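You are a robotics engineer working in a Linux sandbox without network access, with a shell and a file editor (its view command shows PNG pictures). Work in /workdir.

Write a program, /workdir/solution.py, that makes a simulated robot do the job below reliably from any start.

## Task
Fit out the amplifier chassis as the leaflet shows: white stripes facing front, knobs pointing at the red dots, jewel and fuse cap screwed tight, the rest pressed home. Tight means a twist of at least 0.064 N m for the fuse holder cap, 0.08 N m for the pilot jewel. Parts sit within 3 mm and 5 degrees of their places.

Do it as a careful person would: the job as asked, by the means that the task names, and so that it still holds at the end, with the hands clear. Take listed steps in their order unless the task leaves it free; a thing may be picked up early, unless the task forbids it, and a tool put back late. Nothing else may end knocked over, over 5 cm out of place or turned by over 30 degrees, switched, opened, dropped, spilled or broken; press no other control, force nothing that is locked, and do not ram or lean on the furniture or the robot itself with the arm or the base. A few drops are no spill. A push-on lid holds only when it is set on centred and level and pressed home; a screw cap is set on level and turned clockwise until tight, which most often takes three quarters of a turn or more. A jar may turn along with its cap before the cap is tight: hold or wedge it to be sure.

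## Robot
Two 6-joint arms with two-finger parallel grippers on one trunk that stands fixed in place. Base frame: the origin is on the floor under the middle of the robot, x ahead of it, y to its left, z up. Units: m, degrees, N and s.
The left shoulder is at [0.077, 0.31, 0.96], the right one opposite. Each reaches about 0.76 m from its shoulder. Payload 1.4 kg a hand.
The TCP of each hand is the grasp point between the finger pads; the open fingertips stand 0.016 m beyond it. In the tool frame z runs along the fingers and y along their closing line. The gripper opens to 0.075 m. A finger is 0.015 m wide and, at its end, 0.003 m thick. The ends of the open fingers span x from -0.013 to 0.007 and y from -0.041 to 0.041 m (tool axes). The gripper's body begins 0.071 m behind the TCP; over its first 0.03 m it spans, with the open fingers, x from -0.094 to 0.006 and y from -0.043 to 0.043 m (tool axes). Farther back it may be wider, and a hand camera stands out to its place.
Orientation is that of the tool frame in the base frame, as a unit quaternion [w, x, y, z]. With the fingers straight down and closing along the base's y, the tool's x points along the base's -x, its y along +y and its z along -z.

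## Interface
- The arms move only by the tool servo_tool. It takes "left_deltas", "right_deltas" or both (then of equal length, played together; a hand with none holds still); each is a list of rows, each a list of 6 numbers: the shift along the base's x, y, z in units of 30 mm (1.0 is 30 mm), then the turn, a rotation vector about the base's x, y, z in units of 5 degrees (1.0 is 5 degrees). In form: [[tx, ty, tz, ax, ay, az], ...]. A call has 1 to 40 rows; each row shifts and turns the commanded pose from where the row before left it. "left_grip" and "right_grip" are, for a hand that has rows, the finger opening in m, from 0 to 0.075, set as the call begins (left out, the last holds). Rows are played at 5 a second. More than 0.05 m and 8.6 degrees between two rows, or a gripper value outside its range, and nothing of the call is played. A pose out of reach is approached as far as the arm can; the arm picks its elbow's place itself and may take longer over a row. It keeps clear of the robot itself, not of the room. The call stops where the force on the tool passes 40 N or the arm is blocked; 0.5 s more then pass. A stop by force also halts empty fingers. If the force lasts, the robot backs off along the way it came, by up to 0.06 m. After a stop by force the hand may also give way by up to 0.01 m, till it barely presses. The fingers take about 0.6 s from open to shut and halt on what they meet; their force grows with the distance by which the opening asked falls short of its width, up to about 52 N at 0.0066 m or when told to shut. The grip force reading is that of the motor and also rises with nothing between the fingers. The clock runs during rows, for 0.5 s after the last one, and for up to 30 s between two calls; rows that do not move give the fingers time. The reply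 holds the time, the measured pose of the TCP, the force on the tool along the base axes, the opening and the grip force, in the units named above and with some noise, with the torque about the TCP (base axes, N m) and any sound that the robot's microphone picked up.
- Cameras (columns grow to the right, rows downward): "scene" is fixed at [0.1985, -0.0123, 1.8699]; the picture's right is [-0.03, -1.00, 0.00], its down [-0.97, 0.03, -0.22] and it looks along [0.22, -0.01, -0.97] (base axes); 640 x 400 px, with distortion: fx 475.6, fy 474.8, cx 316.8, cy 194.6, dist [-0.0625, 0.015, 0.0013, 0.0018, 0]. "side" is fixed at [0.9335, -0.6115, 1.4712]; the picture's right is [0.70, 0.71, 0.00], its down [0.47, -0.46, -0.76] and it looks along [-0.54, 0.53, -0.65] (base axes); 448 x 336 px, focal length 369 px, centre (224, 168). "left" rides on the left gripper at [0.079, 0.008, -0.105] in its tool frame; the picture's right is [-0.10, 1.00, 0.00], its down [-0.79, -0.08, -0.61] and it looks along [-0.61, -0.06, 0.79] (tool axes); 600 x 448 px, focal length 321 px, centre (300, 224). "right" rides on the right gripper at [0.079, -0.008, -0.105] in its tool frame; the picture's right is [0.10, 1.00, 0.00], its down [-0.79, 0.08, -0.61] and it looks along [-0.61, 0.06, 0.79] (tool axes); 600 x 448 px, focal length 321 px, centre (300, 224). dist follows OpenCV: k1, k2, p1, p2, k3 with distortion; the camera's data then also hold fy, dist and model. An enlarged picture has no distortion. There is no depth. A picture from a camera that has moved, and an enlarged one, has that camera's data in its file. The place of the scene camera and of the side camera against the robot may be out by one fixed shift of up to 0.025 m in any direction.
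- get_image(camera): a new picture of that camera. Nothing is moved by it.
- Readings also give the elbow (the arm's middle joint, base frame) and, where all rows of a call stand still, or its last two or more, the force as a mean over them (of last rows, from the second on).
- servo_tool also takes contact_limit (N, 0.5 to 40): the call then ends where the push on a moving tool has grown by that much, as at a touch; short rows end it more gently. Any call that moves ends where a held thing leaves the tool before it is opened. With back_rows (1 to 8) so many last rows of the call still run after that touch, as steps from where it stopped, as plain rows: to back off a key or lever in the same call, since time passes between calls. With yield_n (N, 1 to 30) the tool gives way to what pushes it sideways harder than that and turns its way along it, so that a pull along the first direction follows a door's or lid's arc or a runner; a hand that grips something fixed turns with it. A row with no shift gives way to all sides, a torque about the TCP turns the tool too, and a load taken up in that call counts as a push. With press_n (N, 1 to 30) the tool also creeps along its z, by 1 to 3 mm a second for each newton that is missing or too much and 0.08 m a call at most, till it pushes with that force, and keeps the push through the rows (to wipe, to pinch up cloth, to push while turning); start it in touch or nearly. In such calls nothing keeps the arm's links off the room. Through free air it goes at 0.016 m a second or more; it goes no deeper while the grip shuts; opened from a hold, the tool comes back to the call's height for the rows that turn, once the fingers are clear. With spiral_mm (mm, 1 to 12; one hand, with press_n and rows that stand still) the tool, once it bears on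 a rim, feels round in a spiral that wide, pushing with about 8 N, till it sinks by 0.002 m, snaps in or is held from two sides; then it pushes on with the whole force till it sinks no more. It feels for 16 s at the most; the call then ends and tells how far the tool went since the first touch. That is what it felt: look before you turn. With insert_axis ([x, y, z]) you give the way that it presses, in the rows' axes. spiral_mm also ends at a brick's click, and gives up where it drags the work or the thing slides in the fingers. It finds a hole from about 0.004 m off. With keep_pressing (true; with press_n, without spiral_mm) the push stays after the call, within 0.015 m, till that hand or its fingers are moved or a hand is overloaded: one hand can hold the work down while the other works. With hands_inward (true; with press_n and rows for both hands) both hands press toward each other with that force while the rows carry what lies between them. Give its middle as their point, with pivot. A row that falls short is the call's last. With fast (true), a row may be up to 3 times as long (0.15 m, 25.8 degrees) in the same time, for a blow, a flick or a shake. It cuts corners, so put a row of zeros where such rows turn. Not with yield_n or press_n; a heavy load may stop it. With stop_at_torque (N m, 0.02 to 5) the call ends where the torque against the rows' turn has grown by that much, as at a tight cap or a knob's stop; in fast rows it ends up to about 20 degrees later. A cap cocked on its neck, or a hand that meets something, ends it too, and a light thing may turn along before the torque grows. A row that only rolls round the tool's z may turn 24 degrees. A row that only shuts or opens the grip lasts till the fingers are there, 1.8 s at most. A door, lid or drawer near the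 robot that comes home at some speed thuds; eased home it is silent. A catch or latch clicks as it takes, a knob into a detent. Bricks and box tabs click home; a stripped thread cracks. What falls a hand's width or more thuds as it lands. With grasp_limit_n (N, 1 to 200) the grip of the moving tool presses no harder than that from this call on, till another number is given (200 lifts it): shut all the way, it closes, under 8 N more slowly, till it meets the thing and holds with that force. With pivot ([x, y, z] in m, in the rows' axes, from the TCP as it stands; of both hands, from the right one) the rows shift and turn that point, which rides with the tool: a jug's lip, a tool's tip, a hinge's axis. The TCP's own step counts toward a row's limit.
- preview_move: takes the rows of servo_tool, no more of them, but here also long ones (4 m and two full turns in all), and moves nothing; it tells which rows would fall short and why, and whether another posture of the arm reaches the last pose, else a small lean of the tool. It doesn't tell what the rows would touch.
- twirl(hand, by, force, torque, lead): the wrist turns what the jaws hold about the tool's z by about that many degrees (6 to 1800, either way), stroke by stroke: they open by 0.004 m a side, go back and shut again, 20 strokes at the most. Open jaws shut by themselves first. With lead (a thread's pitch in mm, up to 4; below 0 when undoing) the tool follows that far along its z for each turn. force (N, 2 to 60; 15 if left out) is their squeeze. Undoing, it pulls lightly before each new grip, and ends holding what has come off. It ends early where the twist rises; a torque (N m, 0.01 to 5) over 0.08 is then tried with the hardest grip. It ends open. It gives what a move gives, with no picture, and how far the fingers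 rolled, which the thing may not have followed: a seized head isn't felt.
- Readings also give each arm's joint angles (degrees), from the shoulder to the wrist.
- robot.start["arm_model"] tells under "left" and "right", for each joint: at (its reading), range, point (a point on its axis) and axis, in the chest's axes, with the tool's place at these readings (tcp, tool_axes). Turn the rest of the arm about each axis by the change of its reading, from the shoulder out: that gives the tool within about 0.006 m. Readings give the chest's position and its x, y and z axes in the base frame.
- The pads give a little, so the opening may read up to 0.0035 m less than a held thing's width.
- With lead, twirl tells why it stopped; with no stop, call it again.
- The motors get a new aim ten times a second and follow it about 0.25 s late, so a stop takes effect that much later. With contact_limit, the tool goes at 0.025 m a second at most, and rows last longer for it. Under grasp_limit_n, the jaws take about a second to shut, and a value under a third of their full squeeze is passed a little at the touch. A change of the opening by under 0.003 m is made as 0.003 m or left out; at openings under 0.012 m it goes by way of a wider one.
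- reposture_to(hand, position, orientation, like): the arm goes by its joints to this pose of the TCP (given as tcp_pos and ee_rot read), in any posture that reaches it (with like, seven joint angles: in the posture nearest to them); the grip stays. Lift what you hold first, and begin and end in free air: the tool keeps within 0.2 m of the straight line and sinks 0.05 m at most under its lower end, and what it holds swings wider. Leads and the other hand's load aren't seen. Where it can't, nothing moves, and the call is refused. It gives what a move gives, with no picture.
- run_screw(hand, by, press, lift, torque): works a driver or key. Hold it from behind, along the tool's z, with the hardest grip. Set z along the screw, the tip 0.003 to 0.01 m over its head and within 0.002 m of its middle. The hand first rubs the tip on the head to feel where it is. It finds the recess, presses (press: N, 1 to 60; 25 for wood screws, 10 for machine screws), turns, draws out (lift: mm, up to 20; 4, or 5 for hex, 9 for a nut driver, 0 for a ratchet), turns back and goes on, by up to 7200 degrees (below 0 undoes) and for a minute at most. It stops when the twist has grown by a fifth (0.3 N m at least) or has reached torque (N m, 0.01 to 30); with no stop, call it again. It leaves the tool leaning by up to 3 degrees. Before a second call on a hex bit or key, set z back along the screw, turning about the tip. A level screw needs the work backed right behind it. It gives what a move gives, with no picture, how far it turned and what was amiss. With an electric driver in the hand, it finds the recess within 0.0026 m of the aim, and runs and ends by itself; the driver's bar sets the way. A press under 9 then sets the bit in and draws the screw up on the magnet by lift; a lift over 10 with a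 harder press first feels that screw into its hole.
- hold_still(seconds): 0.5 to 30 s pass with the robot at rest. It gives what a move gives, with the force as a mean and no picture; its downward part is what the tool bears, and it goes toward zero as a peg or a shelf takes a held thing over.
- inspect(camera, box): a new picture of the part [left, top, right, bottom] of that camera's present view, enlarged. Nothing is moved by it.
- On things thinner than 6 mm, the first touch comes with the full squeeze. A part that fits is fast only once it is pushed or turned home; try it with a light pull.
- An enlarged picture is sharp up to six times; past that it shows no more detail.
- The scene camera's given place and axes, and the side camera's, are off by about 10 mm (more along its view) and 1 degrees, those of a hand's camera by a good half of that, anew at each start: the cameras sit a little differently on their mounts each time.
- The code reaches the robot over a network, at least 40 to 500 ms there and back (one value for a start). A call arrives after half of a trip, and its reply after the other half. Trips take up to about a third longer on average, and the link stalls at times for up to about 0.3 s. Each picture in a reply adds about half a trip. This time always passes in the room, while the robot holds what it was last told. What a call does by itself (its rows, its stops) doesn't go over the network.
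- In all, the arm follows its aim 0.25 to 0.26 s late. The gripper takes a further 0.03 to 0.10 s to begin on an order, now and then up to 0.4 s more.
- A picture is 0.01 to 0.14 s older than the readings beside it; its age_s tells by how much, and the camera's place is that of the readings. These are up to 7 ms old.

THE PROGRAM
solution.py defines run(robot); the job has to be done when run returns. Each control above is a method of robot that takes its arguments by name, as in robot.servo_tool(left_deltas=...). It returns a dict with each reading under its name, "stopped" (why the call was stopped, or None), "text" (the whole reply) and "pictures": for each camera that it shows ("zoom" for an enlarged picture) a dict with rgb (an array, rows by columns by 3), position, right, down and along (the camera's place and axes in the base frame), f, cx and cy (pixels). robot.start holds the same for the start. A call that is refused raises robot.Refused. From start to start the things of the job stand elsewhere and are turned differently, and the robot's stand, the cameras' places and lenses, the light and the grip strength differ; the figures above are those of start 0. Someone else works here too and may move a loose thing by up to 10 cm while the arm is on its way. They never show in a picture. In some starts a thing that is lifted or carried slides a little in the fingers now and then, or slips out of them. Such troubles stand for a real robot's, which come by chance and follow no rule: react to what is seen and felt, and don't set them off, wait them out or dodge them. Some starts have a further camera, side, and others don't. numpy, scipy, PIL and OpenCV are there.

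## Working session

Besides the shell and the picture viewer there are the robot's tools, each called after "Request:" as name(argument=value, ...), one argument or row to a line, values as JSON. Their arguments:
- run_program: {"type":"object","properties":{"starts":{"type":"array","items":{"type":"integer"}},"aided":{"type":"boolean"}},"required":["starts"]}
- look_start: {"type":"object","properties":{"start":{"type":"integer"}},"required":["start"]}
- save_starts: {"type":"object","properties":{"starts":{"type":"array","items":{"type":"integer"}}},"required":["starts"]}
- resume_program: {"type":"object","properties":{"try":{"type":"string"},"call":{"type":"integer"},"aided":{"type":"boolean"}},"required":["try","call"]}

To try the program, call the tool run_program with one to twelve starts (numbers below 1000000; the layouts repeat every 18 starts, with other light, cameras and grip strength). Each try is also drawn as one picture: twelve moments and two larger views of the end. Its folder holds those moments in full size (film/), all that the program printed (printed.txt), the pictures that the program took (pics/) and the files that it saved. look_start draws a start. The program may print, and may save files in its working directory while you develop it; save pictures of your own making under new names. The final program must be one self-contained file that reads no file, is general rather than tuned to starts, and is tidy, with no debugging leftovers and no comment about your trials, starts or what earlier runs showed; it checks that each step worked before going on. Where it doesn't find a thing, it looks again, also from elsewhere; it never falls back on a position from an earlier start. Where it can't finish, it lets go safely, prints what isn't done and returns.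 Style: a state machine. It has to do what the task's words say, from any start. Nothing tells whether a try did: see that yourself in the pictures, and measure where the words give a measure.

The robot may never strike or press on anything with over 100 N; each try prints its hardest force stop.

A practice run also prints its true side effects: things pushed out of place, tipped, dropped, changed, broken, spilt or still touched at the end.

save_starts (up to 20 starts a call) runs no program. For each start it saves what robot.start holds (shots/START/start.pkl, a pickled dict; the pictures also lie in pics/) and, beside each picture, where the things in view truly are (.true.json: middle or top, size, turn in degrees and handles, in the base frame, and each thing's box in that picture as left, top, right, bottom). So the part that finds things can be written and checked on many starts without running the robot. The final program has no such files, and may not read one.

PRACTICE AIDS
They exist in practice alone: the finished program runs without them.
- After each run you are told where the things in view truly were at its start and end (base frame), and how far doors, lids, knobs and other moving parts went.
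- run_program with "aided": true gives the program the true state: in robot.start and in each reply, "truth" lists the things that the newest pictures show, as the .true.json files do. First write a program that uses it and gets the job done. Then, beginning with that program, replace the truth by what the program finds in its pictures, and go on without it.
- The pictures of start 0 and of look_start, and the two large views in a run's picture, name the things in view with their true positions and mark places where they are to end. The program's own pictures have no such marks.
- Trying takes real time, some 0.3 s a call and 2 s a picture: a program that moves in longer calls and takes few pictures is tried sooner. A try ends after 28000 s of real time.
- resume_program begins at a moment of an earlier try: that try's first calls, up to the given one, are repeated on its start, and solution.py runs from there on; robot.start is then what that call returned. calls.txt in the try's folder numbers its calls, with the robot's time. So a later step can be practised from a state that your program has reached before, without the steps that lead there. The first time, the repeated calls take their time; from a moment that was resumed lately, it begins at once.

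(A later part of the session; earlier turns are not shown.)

```bash
cd /workdir; cat src/40_parts.py src/45_sight.py
```

```text
# ---------------------------------------------------------------------------------------------
# The parts: what they look like. A part's frame has its origin in the middle of its foot and z
# along its axis; its stripe faces -x, and a knob points along x.
# ---------------------------------------------------------------------------------------------

# Colours against that of the top plate, as logarithms: brightness, red over green and green over
# blue, each with its spread; last, the share of the pixels that show the surroundings instead.
MATERIALS = {
    "table": ((-.27, .15, .25), (.11, .04, .05), 0),
    "shaded table": ((-.55, .19, .32), (.22, .05, .06), 0),
    "tray": ((-.35, -.16, -.16), (.11, .04, .035), .1),
    "shaded tray": ((-.6, -.18, -.16), (.2, .04, .04), 0),
    "plate": ((-.1, 0, .01), (.18, .025, .03), 0),
    "black": ((-1.45, -.02, -.02), (.35, .1, .1), .1),
    "brown": ((-.9, .46, .28), (.35, .11, .13), .1),
    "blue": ((-.9, -.45, -.56), (.3, .14, .15), .1),
    "red": ((-.95, 1.2, -.07), (.3, .35, .07), .1),
    "wine": ((-1.15, .72, -.04), (.35, .2, .07), .1),
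    "white": ((-.03, 0, -.04), (.2, .035, .04), .1),
    "silver": ((-.1, -.01, -.04), (.3, .06, .08), .3),
    "chrome": ((-.7, .06, .05), (.5, .1, .14), .4),
    "anode": ((-.95, .03, .02), (.35, .05, .06), .15),
    "glass": ((-1, .08, .12), (.35, .1, .14), .4),
}
GROUND = {"table": .3, "shaded table": .2, "tray": .2, "shaded tray": .15}
NAMES = list(MATERIALS)
CIRCLE = np.exp(2j * np.pi * np.arange(32) / 32)


def polygon(half, step=3.0):
    """Points round a polygon, as complex numbers, from the corners of its left half."""
    corners = [complex(x, y) for x, y in half] + [complex(x, -y) for x, y in reversed(half)]
    return np.concatenate([np.linspace(a, b, int(np.ceil(abs(b - a) / step)), endpoint=False)
                           for a, b in zip(corners, corners[1:] + corners[:1])])


def loft(*rows, section=CIRCLE, step=3.0):
    """Faces and edges of a body; each row (height, radius, material) in millimetres ends one band.

    A face is its middle, its normal times its area, and its material. An edge is its middle, its
    span, the normals on its two sides, whether it always shows, and its material.
    """
    rings, materials, seams = [(rows[0][0], 0)], [], []
    for z, radius, material in [*rows, (rows[-1][0], 0, rows[-1][2])]:
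        count = int(np.ceil(np.hypot(z - rings[-1][0], radius - rings[-1][1]) / step))
        rings += list(np.linspace(rings[-1], (z, radius), count + 1)[1:])
        materials += [NAMES.index(material.rstrip("|"))] * count
        seams += [material] * count
    heights, radii = np.array(rings).T[..., None]
    here = MM * np.stack(np.broadcast_arrays(radii * section.real, radii * section.imag, heights), -1)
    beside = np.roll(here, -1, 1)
    areas = np.cross(beside[1:] - here[:-1], here[1:] - beside[:-1]) / 2
    normals = unit(areas)
    materials = np.broadcast_to(np.array(materials)[:, None, None], areas.shape[:2] + (1,))
    faces = np.concatenate([(here[1:] + here[:-1] + beside[1:] + beside[:-1]) / 4, areas, materials], -1)
    edges = []
    seams = (np.array(seams[1:]) != np.array(seams[:-1]))[:, None, None]
    for start, end, one, other, seam, material in [
            (here[:-1], here[1:], normals, np.roll(normals, 1, 1), False, materials),
            (here[1:-1], beside[1:-1], normals[1:], normals[:-1], seams, materials[1:])]:
        sharp = seam | ((one * other).sum(-1, keepdims=True) < .8)
        edges.append(np.concatenate([(start + end) / 2, end - start, one, other, sharp, material], -1).reshape(-1, 14))
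    edges = np.vstack(edges)
    return faces.reshape(-1, 7), edges[edges[:, 13] != NAMES.index("anode")]


def disc(z, radius):
    """A thin mica disc in a tube: only its rim shows."""
    return np.zeros((0, 7)), loft((z, radius, "white"), (z + .1, 0, "white"), step=99)[1]


class Kind:
    """A kind of part: its bodies as they look, and its bulk as cylinders (foot, top, radius) in millimetres."""

    def __init__(self, name, bodies, bulk, opaque, mark):
        self.name, self.mark = name, mark
        self.faces, self.edges = (np.vstack(arrays) for arrays in zip(*bodies))
        self.length, self.radius = MM * bulk[-1][1], MM * max(radius for *_, radius in bulk)
        self.bulk, self.opaque = ([Solid.cylinder(np.eye(4), MM * radius, MM * foot, MM * top) for foot, top, radius in rows]
                                  for rows in (bulk, opaque))
        self.profile = MM * np.array([(z, radius) for foot, top, radius in bulk
                                      for z in np.linspace(foot, top, 2 + int(top - foot) // 4)])

    def solids(self, pose):
        return [solid.moved(pose) for solid in self.bulk]

    def middle(self, pose):
        return carry(pose, (0, 0, self.length / 2))

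    def flipped(self, pose):
        return pose @ shift(z=self.length) @ turn(1, np.pi)


RECTIFIER = Kind("rectifier tube", [
    loft((0, 4.2, "black"), (11, 4.2, "black"), (11, 15.8, "brown"), (33, 15.8, "brown"), (33, 14.3, "brown"),
         (47, 18.4, "glass"), (93, 18.4, "glass"), (102.5, 15, "chrome"), (107.5, 8, "chrome"), (109, 0, "chrome")),
    loft((46, 8, "anode"), (88, 8, "anode")), disc(45, 15.5), disc(89.3, 15.5),
], [(0, 11, 4.2), (11, 43, 16), (43, 99, 18.5), (99, 109, 13)], [(11, 33, 15.8), (46, 88, 7), (93, 102, 15)], ("brown", 22))
POWER = Kind("power tube", [
    loft((0, 4.2, "black"), (11, 4.2, "black"), (11, 15.8, "black"), (33, 15.8, "black"), (33, 14.2, "black"),
         (73.5, 14.2, "glass"), (83.5, 11.5, "chrome"), (88, 6, "chrome"), (89, 0, "chrome")),
    loft((46, 6.5, "anode"), (69, 6.5, "anode")), disc(45, 12), disc(69.7, 12),
], [(0, 11, 4.2), (11, 33, 16), (33, 80, 14.3), (80, 89, 10)], [(11, 33, 15.8), (46, 69, 6), (73.5, 83, 12)], ("black", 22))
PREAMP = Kind("preamp tube", [
    loft((7, 8.5, "glass"), (9, 10.3, "glass"), (45, 10.3, "glass"), (51, 8, "chrome"), (54.3, 1.5, "chrome"),
         (57, 1.2, "glass")),
    loft((19.5, 4.8, "anode"), (37.5, 4.8, "anode")), disc(18.7, 8.5), disc(38.3, 8.5),
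], [(0, 7, 4), (7, 50, 10.4), (50, 57, 4)], [(19.5, 37.5, 4.5), (45, 51, 8.5)], ("anode", 28.5))
SHIELD = Kind("tube shield", [
    loft((.2, 12, "anode"), (0, 13.4, "silver"), (8, 13.4, "silver"), (11, 13.4, "silver|"), (60.5, 13.4, "silver"),
         (62, 13.2, "silver|"), (62, 5, "silver"), (62, 0, "chrome")),
], [(0, 62, 13.5)], [(0, 62, 13.4)], ("silver", 31))
CAPACITOR = Kind("can capacitor", [
    loft((0, 4.2, "black"), (10, 4.2, "black"), (10, 17.4, "blue"), (77.8, 17.4, "blue"), (80, 15.7, "blue"),
         (80, 13.5, "blue"), (80, 0, "white")),
], [(0, 10, 4.2), (10, 80, 17.5)], [(10, 79, 17.2)], ("blue", 45))
BULB = Kind("pilot bulb", [
    loft((0, 4.5, "chrome"), (9, 4.5, "chrome"), (9, 6, "white"), (20, 6, "white"), (24, 4.4, "white"), (26, 1.5, "white")),
], [(0, 9, 4.5), (9, 26, 6)], [(9, 22, 5.5)], ("white", 18))
FUSE = Kind("mains fuse", [
    loft((0, 3.1, "chrome"), (6, 3.1, "chrome"), (26.5, 3.1, "glass"), (32, 3.1, "chrome")),
], [(0, 32, 3.1)], [(26, 32, 3)], ("chrome", 29))
CAP = Kind("fuse holder cap", [
    loft((0, 9.7, "black"), (18.7, 9.7, "black"), (20, 8.6, "black")),
], [(0, 20, 9.5)], [(0, 19, 9.3)], ("black", 10))
JEWEL = Kind("pilot jewel", [
    loft((.2, 9, "black"), (0, 11.8, "chrome"), (12, 11.8, "chrome"), (12, 10.3, "chrome"), (24, 10.3, "red"),
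         (29.5, 7.7, "red"), (31.5, 4, "red"), (32, 0, "red")),
], [(0, 12, 12), (12, 32, 10.3)], [(0, 12, 11.8), (12, 26, 9.5)], ("red", 21))
KNOB = Kind("pointer knob", [
    loft((0, 10.5, "wine"), (4, 10.5, "wine")),
    loft((5.5, 1, "wine"), (18, 1, "wine"), section=polygon([(16.3, 1), (-1, 5.5), (-16, 4.5)])),
    loft((18.2, 1, "white"), (18.3, 1, "white"), section=polygon([(15.7, .95), (-2.2, .95)])),
], [(0, 4, 10.5), (4, 18, 6)], [(0, 4, 10.5), (4, 18, 4)], ("wine", 11))
TRAY_KIND = Kind("tray", [loft((15.9, 1, "tray"), (16, 1, "tray"), section=polygon([(137.5, 92.5), (-137.5, 92.5)], 8), step=.1)],
                 [(0, 16, 1)], [], ("tray", 16))
KINDS = {kind.name: kind for kind in (CAPACITOR, RECTIFIER, POWER, SHIELD, JEWEL, KNOB, PREAMP, CAP, BULB, FUSE)}  #DEV


# ---------------------------------------------------------------------------------------------
# Finding parts in pictures
# ---------------------------------------------------------------------------------------------

def hidden(points, eye, solids, balls=()):
    """Which of the points the solids or the balls hide from the eye."""
    rays = unit(eye - points)
    probes = points[:, None] + rays[:, None] * 1.5 * MM * 1.18 ** np.arange(30)[:, None]
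    blocked = clearance(np.concatenate([probes, 0 * probes[..., :1]], -1), solids, 0) < -.4 * MM
    if len(balls):
        toward = balls[:, :3] - points[:, None]
        ahead = np.clip((toward * rays[:, None]).sum(-1), 0, length(eye - points)[:, None] - .04)
        blocked |= (length(toward - ahead[..., None] * rays[:, None]) < balls[:, 3] + 1.5 * MM).any(1)
    return blocked


class Picture:
    """A view, prepared for matching: its edges, and the odds of each material against the bare ground."""

    def __init__(self, view, white, balls=()):
        self.view, self.balls, self.maps = view, balls, {}
        self.shown = cv2.erode(view.rgb.any(-1).astype(np.uint8), np.ones((5, 5), np.uint8)).astype(np.float32)
        logs = np.log(cv2.GaussianBlur(view.rgb.astype(np.float32), (0, 0), .8) / np.float32(white) + .05)
        self.colours = logs @ np.float32([[1 / 3, 1, 0], [1 / 3, -1, 1], [1 / 3, 0, -1]])
        slopes = cv2.Sobel(self.colours, -1, 1, 0, scale=1 / 8) + 1j * cv2.Sobel(self.colours, -1, 0, 1, scale=1 / 8)
        doubled = (slopes ** 2).sum(-1)
        doubled *= self.shown / (np.abs(doubled) + np.float32(.03 ** 2))
        self.edges = np.dstack([doubled.real, doubled.imag])
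        plate = np.full_like(self.shown, .01)
        view.paint(plate, PLATE.top(), .6)
        self.ground = sum(share * self.density(name) for name, share in GROUND.items()) + plate * self.density("plate") + .05

    def density(self, name):
        mean, spread, _ = map(np.float32, MATERIALS[name])
        return (1 + (((self.colours - mean) / spread) ** 2).sum(-1) / 6) ** -4.5 / np.float32(14 * spread.prod())

    def edge_map(self, blur):
        if blur not in self.maps:
            sharp = cv2.GaussianBlur(self.edges, (0, 0), blur)
            self.maps[blur] = (sharp - cv2.GaussianBlur(sharp, (0, 0), 2.5 * blur)) * (1 + .6 * blur)
        return self.maps[blur]

    def odds(self, name):
        if name not in self.maps:
            share = MATERIALS[name][2]
            self.maps[name] = np.clip(np.log(share + (1 - share) * self.density(name) / self.ground), -2, 2) * self.shown / 2
        return self.maps[name]

    def read(self, image, points):
        pixels = self.view.project(points).astype(np.float32)
        return cv2.remap(image, pixels, None, cv2.INTER_LINEAR)


class Look:
    """What a picture should show of a part near some pose: stretches of edge and patches of material."""

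    def __init__(self, picture, kind, pose, solids=None, patches=150):
        self.picture, view = picture, picture.view
        eye = carry(invert(pose), view.eye)
        self.scale = view.focal / max(view.depth(kind.middle(pose)), .03)

        areas = np.maximum((kind.faces[:, 3:6] * unit(eye - kind.faces[:, :3])).sum(1), 0)
        chosen = np.searchsorted(np.cumsum(areas), (np.arange(patches) + .5) * areas.sum() / patches)
        faces = kind.faces[chosen]
        rays = unit(eye - kind.edges[:, :3])
        one, other = (kind.edges[:, 6:9] * rays).sum(1) > 0, (kind.edges[:, 9:12] * rays).sum(1) > 0
        edges = kind.edges[(one != other) | (one & (kind.edges[:, 12] > 0))]

        points = np.vstack([faces[:, :3], edges[:, :3]])
        outer = ~hidden(points, eye, kind.opaque)
        placed = carry(pose, points)
        pixels = view.project(placed)
        seen = outer & view.shows(pixels, 2) & (picture.read(picture.shown, placed[None])[0] > .9)
        if solids is not None:
            seen[seen] = ~hidden(placed[seen], view.eye, solids, picture.balls)
        self.share = seen[:patches].sum() / max(outer[:patches].sum(), 1)
        self.faces, self.patch = faces[seen[:patches]], areas.sum() / patches
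        edges = edges[seen[patches:]]
        spans = (view.project(carry(pose, edges[:, :3] + edges[:, 3:6])) - pixels[patches:][seen[patches:]]) @ (1, 1j)
        weights = -spans ** 2 / np.maximum(np.abs(spans), 1e-6) / self.scale
        self.points, self.weights = edges[:, :3], np.c_[weights.real, weights.imag]
        self.span, self.area = np.abs(weights).sum(), len(self.faces) * self.patch

    def edge_support(self, poses, blur):
        """The length of the part's edges that the picture bears out, at each of these poses."""
        if not len(self.points):
            return np.zeros(len(poses))
        image = self.picture.edge_map(2 ** int(np.clip(np.log2(blur * self.scale) + .5, 0, 3)))
        return np.einsum("nmk,mk->n", self.picture.read(image, carry(poses, self.points)), self.weights)

    def colour_support(self, poses):
        """The area of the part that has the right colours, less that which has wrong ones."""
        support = np.zeros(len(poses))
        for material in np.unique(self.faces[:, 6]):
            points = carry(poses, self.faces[self.faces[:, 6] == material, :3])
            support += self.picture.read(self.picture.odds(NAMES[int(material)]), points).sum(1)
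        return support * self.patch


@dataclass
class Match:
    """A fitted pose, with how well edges and colours agree (up to about 1) and how much was in sight."""
    pose: np.ndarray
    score: float
    edges: float
    colours: float
    share: float


def fit(kind, guess, spread, pictures, solids=(), rest=None, colour=100.0, rounds=4):
    """The pose near the guess that suits the pictures best.

    Each row of `spread` is a shift and a turn about the part's middle by which the guess may be off.
    `rest`, if given, lowers poses onto what lies under them.
    """
    random = np.random.default_rng(0)
    spread, middle = np.asarray(spread, float), shift(z=kind.length / 2)
    mean, root = np.zeros(len(spread)), np.eye(len(spread))

    def poses(draws):
        moved = advance(guess @ middle, draws @ spread) @ invert(middle)
        return rest(moved) if rest else moved

    for stage in range(rounds):
        looks = [Look(picture, kind, poses(mean[None])[0], solids) for picture in pictures]
        for _ in range(3):
            draws = mean + np.vstack([0 * mean, random.normal(size=(150 if stage else 600, len(mean))) @ root])
            tried = poses(draws)
            blur = .3 * np.sqrt(carry(tried, [(0, 0, 0), (0, 0, kind.length)])[..., :2].var(0).sum() / 4)
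            scores = sum(look.edge_support(tried, blur) + colour * look.colour_support(tried) for look in looks)
            scores -= 2 * MM * (draws ** 2).sum(1) + (2.5 * kind.middle(tried)[:, 2] if rest else 0)
            best = draws[np.argsort(-scores)[:20]]
            mean = best[:3].mean(0)
            root = np.linalg.cholesky(.8 * (best - mean).T @ (best - mean) / len(best) + .2 * root.T @ root).T
    return judge(kind, poses(mean[None])[0], pictures, solids, colour)


def judge(kind, pose, pictures, solids=(), colour=100.0, blur=.3 * MM):
    looks = [Look(picture, kind, pose, solids) for picture in pictures]
    edges = sum(look.edge_support(pose[None], blur)[0] for look in looks)
    colours = sum(look.colour_support(pose[None])[0] for look in looks)
    return Match(pose, edges + colour * colours, edges / max(sum(look.span for look in looks), 1e-6),
                 colours / max(sum(look.area for look in looks), 1e-9), max(look.share for look in looks))


def upright(pose):
    return abs(pose[2, 2]) > .9


def level(points, floors):
    """The height of what lies under each point: the table or one of these boxes."""
    heights = np.full(points.shape[:-1], TABLE)
    for floor in floors:
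        over = (np.abs((points - floor.pose[:3, 3]) @ floor.pose[:3, :2]) < floor.half[:2] - 1.5 * MM).all(-1)
        heights[over] = np.maximum(heights[over], floor.pose[2, 3] + floor.half[2])
    return heights


def lowered(kind, poses, floors):
    """The poses, lowered or raised till the part touches what lies under it."""
    axis = poses[..., None, None, :3, 2]
    across = unit(np.cross(axis, (1e-6, 0, 1)))
    angles = np.array([-50, -25, 0, 25, 50])[:, None] * DEG
    under = np.cos(angles) * np.cross(axis, across) + np.sin(angles) * across
    points = poses[..., None, None, :3, 3] + axis * kind.profile[:, None, :1] + under * kind.profile[:, None, 1:]
    return shift(z=(level(points, floors) - points[..., 2]).max((-1, -2))) @ poses


def freedom(kind, pose, distance, angle):
    """The ways in which a resting part may be off a pose, for `fit`."""
    rows = [(distance, 0, 0, 0, 0, 0), (0, distance, 0, 0, 0, 0)]
    if not upright(pose):
        rows.append((0, 0, 0, *unit(np.cross(pose[:3, 2], UP)) * angle * (1.3 if kind is SHIELD else .2)))
    if not upright(pose) or kind is KNOB:
        rows.append((0, 0, 0, 0, 0, angle))
    return rows


def rough_scores(kind, poses, picture, bare):
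    """Colour support of many poses at once, where the mask `bare` is set, regardless of what hides what."""
    areas = length(kind.faces[:, 3:6])
    faces = kind.faces[np.searchsorted(np.cumsum(areas), (np.arange(144) + .5) * areas.sum() / 144)]
    rays = unit(carry(invert(poses), picture.view.eye))
    scores = np.zeros(len(poses))
    for material in np.unique(faces[:, 6]):
        own = faces[faces[:, 6] == material]
        odds = picture.read(cv2.blur(picture.odds(NAMES[int(material)]) * bare, (3, 3)), carry(poses, own[:, :3]))
        scores += (odds * np.maximum(rays @ unit(own[:, 3:6]).T, 0)).sum(1)
    return scores


def candidates(kind, picture, bare, floors):
    """Resting poses of a part that the picture suggests, the likeliest first."""
    view, (material, height) = picture.view, kind.mark
    scale = view.focal / view.depth(view.on_level(view.size / 2, TABLE))
    marks = cv2.GaussianBlur(np.maximum(picture.odds(material), 0) * bare, (0, 0), .5 * kind.radius * scale)
    step = max(1, round(.3 * kind.radius * scale))
    coarse = marks[::step, ::step]
    order = np.argsort(-coarse.ravel())[:400]
    pixels = step * np.c_[order % coarse.shape[1], order // coarse.shape[1]][coarse.ravel()[order] > .08]
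    if not len(pixels):
        return []
    yaws = turn(2, np.arange(0, 360, 15) * DEG)
    stances = [*(yaws if kind is KNOB else yaws[:1]), *(yaws @ turn(1, 90 * DEG) if kind is not KNOB else ())]
    poses = []
    for stance in stances:
        rise = max(stance[2, 2] * height * MM, kind.radius)
        ground = level(view.on_level(pixels, TRAY + rise), floors)
        spots = view.on_level(pixels, ground[:, None] + rise)
        poses.append(shift(*spots.T) @ stance @ shift(z=-height * MM))
    poses = np.concatenate(poses)
    poses = poses[np.argsort(-rough_scores(kind, poses, picture, bare))[:2000]]
    middles, chosen = kind.middle(poses), []
    while len(poses) and len(chosen) < 4:
        chosen.append(poses[0])
        others = (length(middles - middles[0]) > kind.length / 2) | (np.abs(poses[:, :3, 2] @ poses[0, :3, 2]) < .7)
        poses, middles = poses[others], middles[others]
    return chosen


def fit_resting(kind, guess, pictures, solids, floors, distance=4 * MM, angle=10 * DEG):
    """Fits a part that stands or lies on something, trying it also the other ways round."""
    def rest(poses):
        return lowered(kind, poses, floors)

    match = fit(kind, guess, freedom(kind, guess, distance, angle), pictures, solids, rest)
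    if kind is KNOB:
        turned = match.pose @ turn(2, np.arange(20, 350, 20) * DEG)
        turned = max(turned, key=lambda pose: judge(kind, pose, pictures, solids, blur=MM).score)
    elif kind is SHIELD or (kind in (PREAMP, FUSE, CAP) and not upright(guess)):
        turned = kind.flipped(match.pose)
    else:
        return match
    other = fit(kind, turned, freedom(kind, turned, 4 * MM, angle), pictures, solids, rest)
    return max(match, other, key=lambda found: found.score)
```

```bash
cd /workdir; cat src/50_robot.py src/55_bench.py
```

```text
# ---------------------------------------------------------------------------------------------
# The robot: cameras and arms in the frame of the chassis
# ---------------------------------------------------------------------------------------------

class Camera:
    """Takes enlarged pictures of places."""

    def __init__(self, robot, name):
        picture = robot.start["pictures"][name]
        self.robot, self.name = robot, name
        self.whole, self.distortion = View.of(picture), picture.get("dist", (0, 0))[:2]

    def place(self, read=None):
        """The camera's true pose, given the one that came with its latest picture."""
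        raise NotImplementedError

    def outline(self):
        """The camera's whole view from where it is now, without a new picture."""
        return self.whole.at(self.place())

    def raw_pixels(self, points):
        view = self.outline()
        flat = np.clip((view.project(points) - view.centre) / view.focal, -1.5, 1.5)
        square = (flat ** 2).sum(-1, keepdims=True)
        return view.centre + view.focal * flat * (1 + self.distortion[0] * square + self.distortion[1] * square ** 2)

    def take(self, middle, zoom):
        half = self.whole.size / zoom / 2
        middle = np.clip(middle, half, self.whole.size - half)
        box = [round(float(edge), 2) for edge in (*(middle - half), *(middle + half))]
        view = View.of(self.robot.inspect(camera=self.name, box=box)["pictures"]["zoom"])
        return view.at(self.place(view.pose))

    def shoot(self, points, most=6.0):
        """One picture of these points, as large as it can be."""
        pixels = np.clip(self.raw_pixels(points), 0, self.whole.size)
        low, high = pixels.min(0), pixels.max(0)
        return self.take((low + high) / 2, np.clip((self.whole.size / (high - low + 6)).min(), 1.05, most))

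    def map(self, height, low, high, resolution):
        """A top view of a level rectangle, pieced together from as many pictures as it takes."""
        view = self.outline()
        grid = np.stack(np.meshgrid(*np.linspace(low, high, 40).T, height), -1).reshape(-1, 3)
        zoom = np.clip(resolution * np.median(view.depth(grid)) / view.focal, 1.05, 6)
        pixels = self.raw_pixels(grid)
        pixels, step = pixels[view.shows(pixels)], .9 * view.size / zoom
        tiles = []
        if len(pixels):
            count = np.ceil((np.ptp(pixels, axis=0) + 1) / step)
            corner = (pixels.min(0) + pixels.max(0) - count * step) / 2
            tiles = [self.take(corner + (cell + .5) * step, zoom) for cell in np.unique((pixels - corner) // step, axis=0)]
        return stitch(top_view(tiles[0].eye if tiles else view.eye, height, low, high, resolution), tiles)


class FixedCamera(Camera):
    """A camera in the room."""

    def __init__(self, robot, name, base):
        super().__init__(robot, name)
        self.pose = base @ self.whole.pose

    def place(self, read=None):
        return self.pose

    def register(self, lettering):
        """Finds the camera's true pose by the lettering; tells whether that worked."""
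        ahead = carry(self.pose @ invert(self.whole.pose), (.58, 0, 0))[:2]
        view = self.map(0, ahead - (.2, .42), ahead + (.2, .42), 1200)
        found = lettering.locate(view, .26, np.arange(-15, 16, 3) * DEG, [1], (.03, .03))
        if found:
            self.pose = found[0] @ invert(view.pose) @ self.pose
            view = self.map(0, (-.1, -.17), (.05, .17), 2400)
            found = lettering.refine(view, (.05, .05), False)
        if found:
            self.pose = found[0] @ invert(view.pose) @ self.pose
        return bool(found)


class HandCamera(Camera):
    def __init__(self, robot, arm):
        super().__init__(robot, arm.side)
        self.arm = arm

    def place(self, read=None):
        if read is not None:
            self.arm.track(read @ invert(self.arm.model.nominal_mount))
        return self.arm.tool @ self.arm.model.mount


class Arm:
    """One arm with its gripper and its camera, moved and read in true poses."""
    ROW = np.array([.03] * 3 + [5 * DEG] * 3)
    OPEN = .075

    def __init__(self, robot, side, base):
        self.robot, self.side = robot, side
        self.origin = shift(.06, .3 * SIDES[side], .96)
        self.camera = HandCamera(robot, self)
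        self.q, self.lag, self.opening = None, np.zeros(6), self.OPEN
        self.aim = self.read(robot.start)
        self.model = ArmModel(base @ self.origin, invert(self.aim) @ self.camera.whole.pose)

    def read(self, reply):
        w, *axis = reply[self.side + "_ee_rot"]
        angle = 2 * np.arctan2(np.linalg.norm(axis), w)
        reading = frame(rotation(unit(np.array(axis)) * angle), reply[self.side + "_tcp_pos"])
        self.width, self.force = reply[self.side + "_grip_width"], np.array(reply[self.side + "_ft_force"])
        self.track(reading)
        return reading

    def track(self, reading):
        q = inverse(invert(self.origin) @ reading)
        if self.q is not None:
            self.lag = np.clip(self.lag + q - self.q, -ArmModel.BACKLASH, ArmModel.BACKLASH)
        self.q, self.reading = q, reading

    @property
    def tool(self):
        return self.model.tool(self.q, self.lag)

    def call(self, control, **arguments):
        reply = getattr(self.robot, control)(**arguments)
        reading = self.read(reply)
        if reply["stopped"] or control != "servo_tool":
            self.aim = reading
        return reply

    def play(self, steps, grip=None, **options):
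        """Plays steps of the aim, given in the robot's axes; tells why they were cut short, if so."""
        if grip is not None:
            self.opening = options[self.side + "_grip"] = float(np.clip(grip, 0, self.OPEN))
        for first in range(0, len(steps), 40):
            rows = np.array(steps[first:first + 40])
            for row in rows:
                self.aim = advance(self.aim, row)
            self.reply = self.call("servo_tool", **{self.side + "_deltas": (rows / self.ROW).tolist()}, **options)
            if self.reply["stopped"]:
                return self.reply["stopped"]
        return None

    def steps_through(self, angles, start=None):
        """Steps of the aim through these motor angles."""
        aims = [self.aim if start is None else start, *(self.origin @ forward(np.asarray(angles)))]
        steps = []
        for before, after in zip(aims, aims[1:]):
            step = gap(before, after)
            count = int(max(np.linalg.norm(step[:3]) / .048, np.linalg.norm(step[3:]) / (8.4 * DEG))) + 1
            steps += [step / count] * count
        return steps

    def follow(self, waypoints, pace=1.0, **options):
        """Moves through motor angles along straight lines between them, easing in and out."""
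        angles = np.array([self.q, *waypoints])
        fine = np.concatenate([np.linspace(a, b, 12, endpoint=False) for a, b in zip(angles, angles[1:])] + [angles[-1:]])
        tools = forward(fine)
        lengths = [max(np.linalg.norm(step[:3]) / .036, np.linalg.norm(step[3:]) / (7 * DEG), 1e-6)
                   for step in map(gap, tools, tools[1:])]
        along = np.r_[0, np.cumsum(lengths)]
        speeds = np.ones(int(along[-1] / pace) + 2)
        speeds[[0, -1]] = .5
        stations = np.cumsum(speeds) / speeds.sum() * along[-1]
        rows = np.stack([np.interp(stations, along, joint) for joint in fine.T], -1)
        return self.play(self.steps_through(rows), **options)

    @property
    def slack(self):
        """How far the joints rest off their aim."""
        return inverse(invert(self.origin) @ self.aim) - self.q

    def glide(self, tool, speed=.06, **options):
        """Moves along a straight line to a true pose."""
        start = self.tool
        whole = gap(start, tool)
        count = int(max(np.linalg.norm(whole[:3]), .25 * np.linalg.norm(whole[3:])) / (.2 * speed)) + 1
        tools = np.array([advance(start, whole * (i + 1) / count) for i in range(count)])
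        return self.play(self.steps_through(self.model.motor_angles(tools)), **options)

    def step(self, motion, gain=.8, rows=1, **options):
        """Shifts the aim by a small motion of the true pose, keeping what the joints' friction holds back."""
        change = self.model.motor_angles(advance(self.tool, gain * motion)) - self.model.motor_angles(self.tool)
        return self.play(self.steps_through(self.q + self.slack + np.linspace(0, change, rows + 1)[1:]), **options)

    def settle(self, tool, tolerance=.6 * MM, tries=5, upright=2.0):
        """Shifts the aim till the tool rests at a true pose; tells how far it is still off."""
        for attempt in range(tries + 1):
            off = gap(self.tool, tool)
            error = max(np.hypot(*off[:2]), abs(off[2]) / upright, .04 * np.linalg.norm(off[3:]))
            if error < tolerance or attempt == tries:
                trace("settle", attempt, (off[:3] / MM).round(1), (off[3:] / DEG).round(1))  #DEV
                return error
            self.step(off)

    def give(self, q, force, point):
        """How far the aim has to lie beyond the motor angles q for the hand to press with forces at a point."""
        axes, lever = self.model.base[:3, :3], point - self.model.tool(q)[:3, 3]
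        return np.concatenate([force @ axes, np.cross(lever, force) @ axes], -1) @ jacobian(q) / STIFFNESS

    def thrust(self, q, force, point):
        """The most upright push with that downward part which the soft joints can give, if any."""
        lean = np.stack(np.meshgrid(*[np.linspace(-1, 1, 41)] * 2), -1).reshape(-1, 2)
        forces = force * np.c_[lean, -np.ones(len(lean))]
        give = self.give(q, forces, point)
        able = (np.abs(give) < MOST_GIVE).all(1) & (np.linalg.norm(forces, axis=1) < 35) & (joint_room(q + give) > -3 * DEG)
        return forces[able][np.argmin(np.linalg.norm(lean[able], axis=1))] if able.any() else None

    def press(self, q, force, point, rest=1):
        return self.play(self.steps_through([q + self.give(q, np.array(force, float), point)]) + [np.zeros(6)] * rest)

    def balls(self, q, load=None):
        """Balls that fill the hand, what it holds and the arm at these motor angles."""
        hand = hand_balls(self.opening if load is None else self.width)
        held = carry_balls(self.model.tool(q), hand if load is None else np.vstack([hand, load]))
        return np.concatenate([held, arm_balls(self.model.base, q)], -2)

    def route(self, goal, solids, load=None):
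        """Waypoints to motor angles that keep clear of the solids, with as little rise as will do."""
        def raised(q, rise):
            return np.clip(q + np.array([0, -1, 0, .6, 0, 0]) * rise * DEG, JOINT_LOW + 2 * DEG, JOINT_HIGH - 2 * DEG)

        ends = np.array([self.q, goal])
        tight = clearance(self.balls(ends, load), solids)
        rises = (0, 4, 8, 13, 19, 26, 35)
        for first, second in sorted(((a, b) for a in rises for b in rises), key=lambda pair: sum(pair) + max(pair)):
            corners = np.array([self.q, raised(self.q, first), raised(goal, second), goal])
            path = np.concatenate([np.linspace(a, b, 2 + int(np.abs(b - a).max() / (1.5 * DEG)))
                                   for a, b in zip(corners, corners[1:])])
            balls = self.balls(path, load)
            away = np.linalg.norm(balls[:, None, 0, :3] - balls[[0, -1], 0, :3], axis=-1)
            if (clearance(balls, solids) >= np.minimum((tight + .15 * away).min(1) - 1.5 * MM, .015)).all():
                return corners[1:]
        return None

    def outlooks(self, target, distances, solids, count=4000):
        """Motor angles at which the camera has the target beside the fingers, and its poses there."""
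        low, high = (-np.pi, 0, -np.pi, 12 * DEG, distances[0]), (np.pi, 70 * DEG, np.pi, 24 * DEG, distances[1])
        yaw, pitch, roll, tilt, distance = np.random.default_rng(0).uniform(low, high, (count, 5)).T
        axes = turn(2, yaw) @ turn(1, np.pi - pitch) @ turn(2, roll)
        cameras = axes @ self.model.mount @ turn(0, tilt)
        eyes = target - cameras[:, :3, 2] * distance[:, None]
        q = self.model.motor_angles(shift(*(eyes - cameras[:, :3, 3]).T) @ axes)
        able = joint_room(q) > 8 * DEG
        able[able] = clearance(self.balls(q[able]), solids, .04) > .035
        return q[able], eyes[able]

    def grip(self, opening, rows=1, **options):
        return self.play([np.zeros(6)] * rows, opening, **options)

    def sight(self, lettering, view, spread=(.004, .015), wide=False):
        """Corrects the arm's model by the lettering in a picture that its camera has just taken."""
        found = lettering.refine(view, spread, wide)
        if found and found[2] >= 10:
            self.model.learn(self.q, self.lag, *found[:2])
        return found


# ---------------------------------------------------------------------------------------------
# The bench: where everything is
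# ---------------------------------------------------------------------------------------------

# Where a part's foot is when it stands in a hole of the left or the right tray, in that tray's frame.
TRAY_HOLES = {
    RECTIFIER: [(0, x, y, 5) for x in (94, 14) for y in (-45, 45)],
    POWER: [(0, x, y, 5) for x in (94, 14) for y in (-45, 45)],
    CAPACITOR: [(0, x, y, 6) for x in (94, 14) for y in (-45, 45)],
    PREAMP: [(0, -75.5, y, 10) for y in (-60, 0, 60)],
    FUSE: [(1, -25.4, 60, 5)],
    BULB: [(1, -25.4, -20, 7)],
}
COUNTS = {CAPACITOR: 1, RECTIFIER: 1, POWER: 2, SHIELD: 3, JEWEL: 1, KNOB: 3, PREAMP: 3, CAP: 1, BULB: 1, FUSE: 1}


@dataclass(eq=False)
class Part:
    """One part; it has no pose while it is not known where it is."""
    kind: Kind
    pose: np.ndarray = None


def plausible(match):
    return match.share > .3 and match.edges > .08 and match.edges + .3 * match.colours > .2


class Bench:
    def __init__(self):
        self.trays = [shift(-.097, .305 * side, TABLE) for side in SIDES.values()]
        self.parts = [Part(kind) for kind, count in COUNTS.items() for _ in range(count)]
        self.clutter = []

    @property
    def floors(self):
        return [Solid.box((-137.5, -92.5, 0), (137.5, 92.5, 16), tray) for tray in self.trays] + [PLATE]

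    def part_solids(self, but=None):
        parts = [part for part in self.parts if part is not but and part.pose is not None]
        return [solid for part in parts for solid in part.kind.solids(part.pose)]

    def solids(self, but=None):
        """Everything but one part."""
        return CHASSIS + self.floors[:2] + self.part_solids(but)

    def find_trays(self, picture):
        for index, tray in enumerate(self.trays):
            for reach in (1, 10):
                spread = reach * np.diag([.005, .005, 0, 0, 0, .015])[[0, 1, 5]]
                match = fit(TRAY_KIND, tray, spread, [picture], CHASSIS, colour=30, rounds=6)
                if match.edges > .22:
                    self.trays[index] = match.pose
                    break

    def bare(self, picture):
        """A mask of where the picture shows the table, the trays or the top plate, if not a part still sought."""
        view = picture.view
        mask = np.zeros(picture.shown.shape, np.float32)
        view.paint(mask, TABLE_TOP.top(), 1)
        for floor in self.floors:
            view.paint(mask, floor.corners(1.5 * MM), 0)
            view.paint(mask, floor.top(), 1)
        labels = [Solid.box((-137, -52, 16), (-118, 52, 16), tray) for tray in self.trays]
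        for solid in FITTINGS + [LEAFLET] + labels + self.part_solids():
            view.paint(mask, solid.corners(MM), 0)
        for *centre, radius in picture.balls:
            if view.depth(centre) > .05:
                cv2.circle(mask, view.project(centre).astype(int), int(1.2 * radius * view.focal / view.depth(centre)), 0, -1)
        return mask * picture.shown

    def search(self, part, picture):
        """The best match in the picture for a part whose pose is not known."""
        kind, solids = part.kind, self.solids()
        options = [fit_resting(kind, guess, [picture], solids, self.floors)
                   for guess in candidates(kind, picture, self.bare(picture), self.floors)]
        holes = [self.trays[tray] @ shift(*MM * np.array(place)) for tray, *place in TRAY_HOLES.get(kind, ())]
        for hole in holes:
            match = judge(kind, hole, [picture], solids, blur=MM)
            if match.share > .3 and match.colours > -.1:
                match = fit(kind, hole, freedom(kind, hole, .5 * MM, 0), [picture], solids, rounds=2)
                if plausible(match):
                    match.score += .03
                    options = [other for other in options if length(other.pose[:2, 3] - hole[:2, 3]) > .015] + [match]
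        self.options = options  #DEV
        return max(filter(plausible, options), key=lambda match: match.score, default=None)
```

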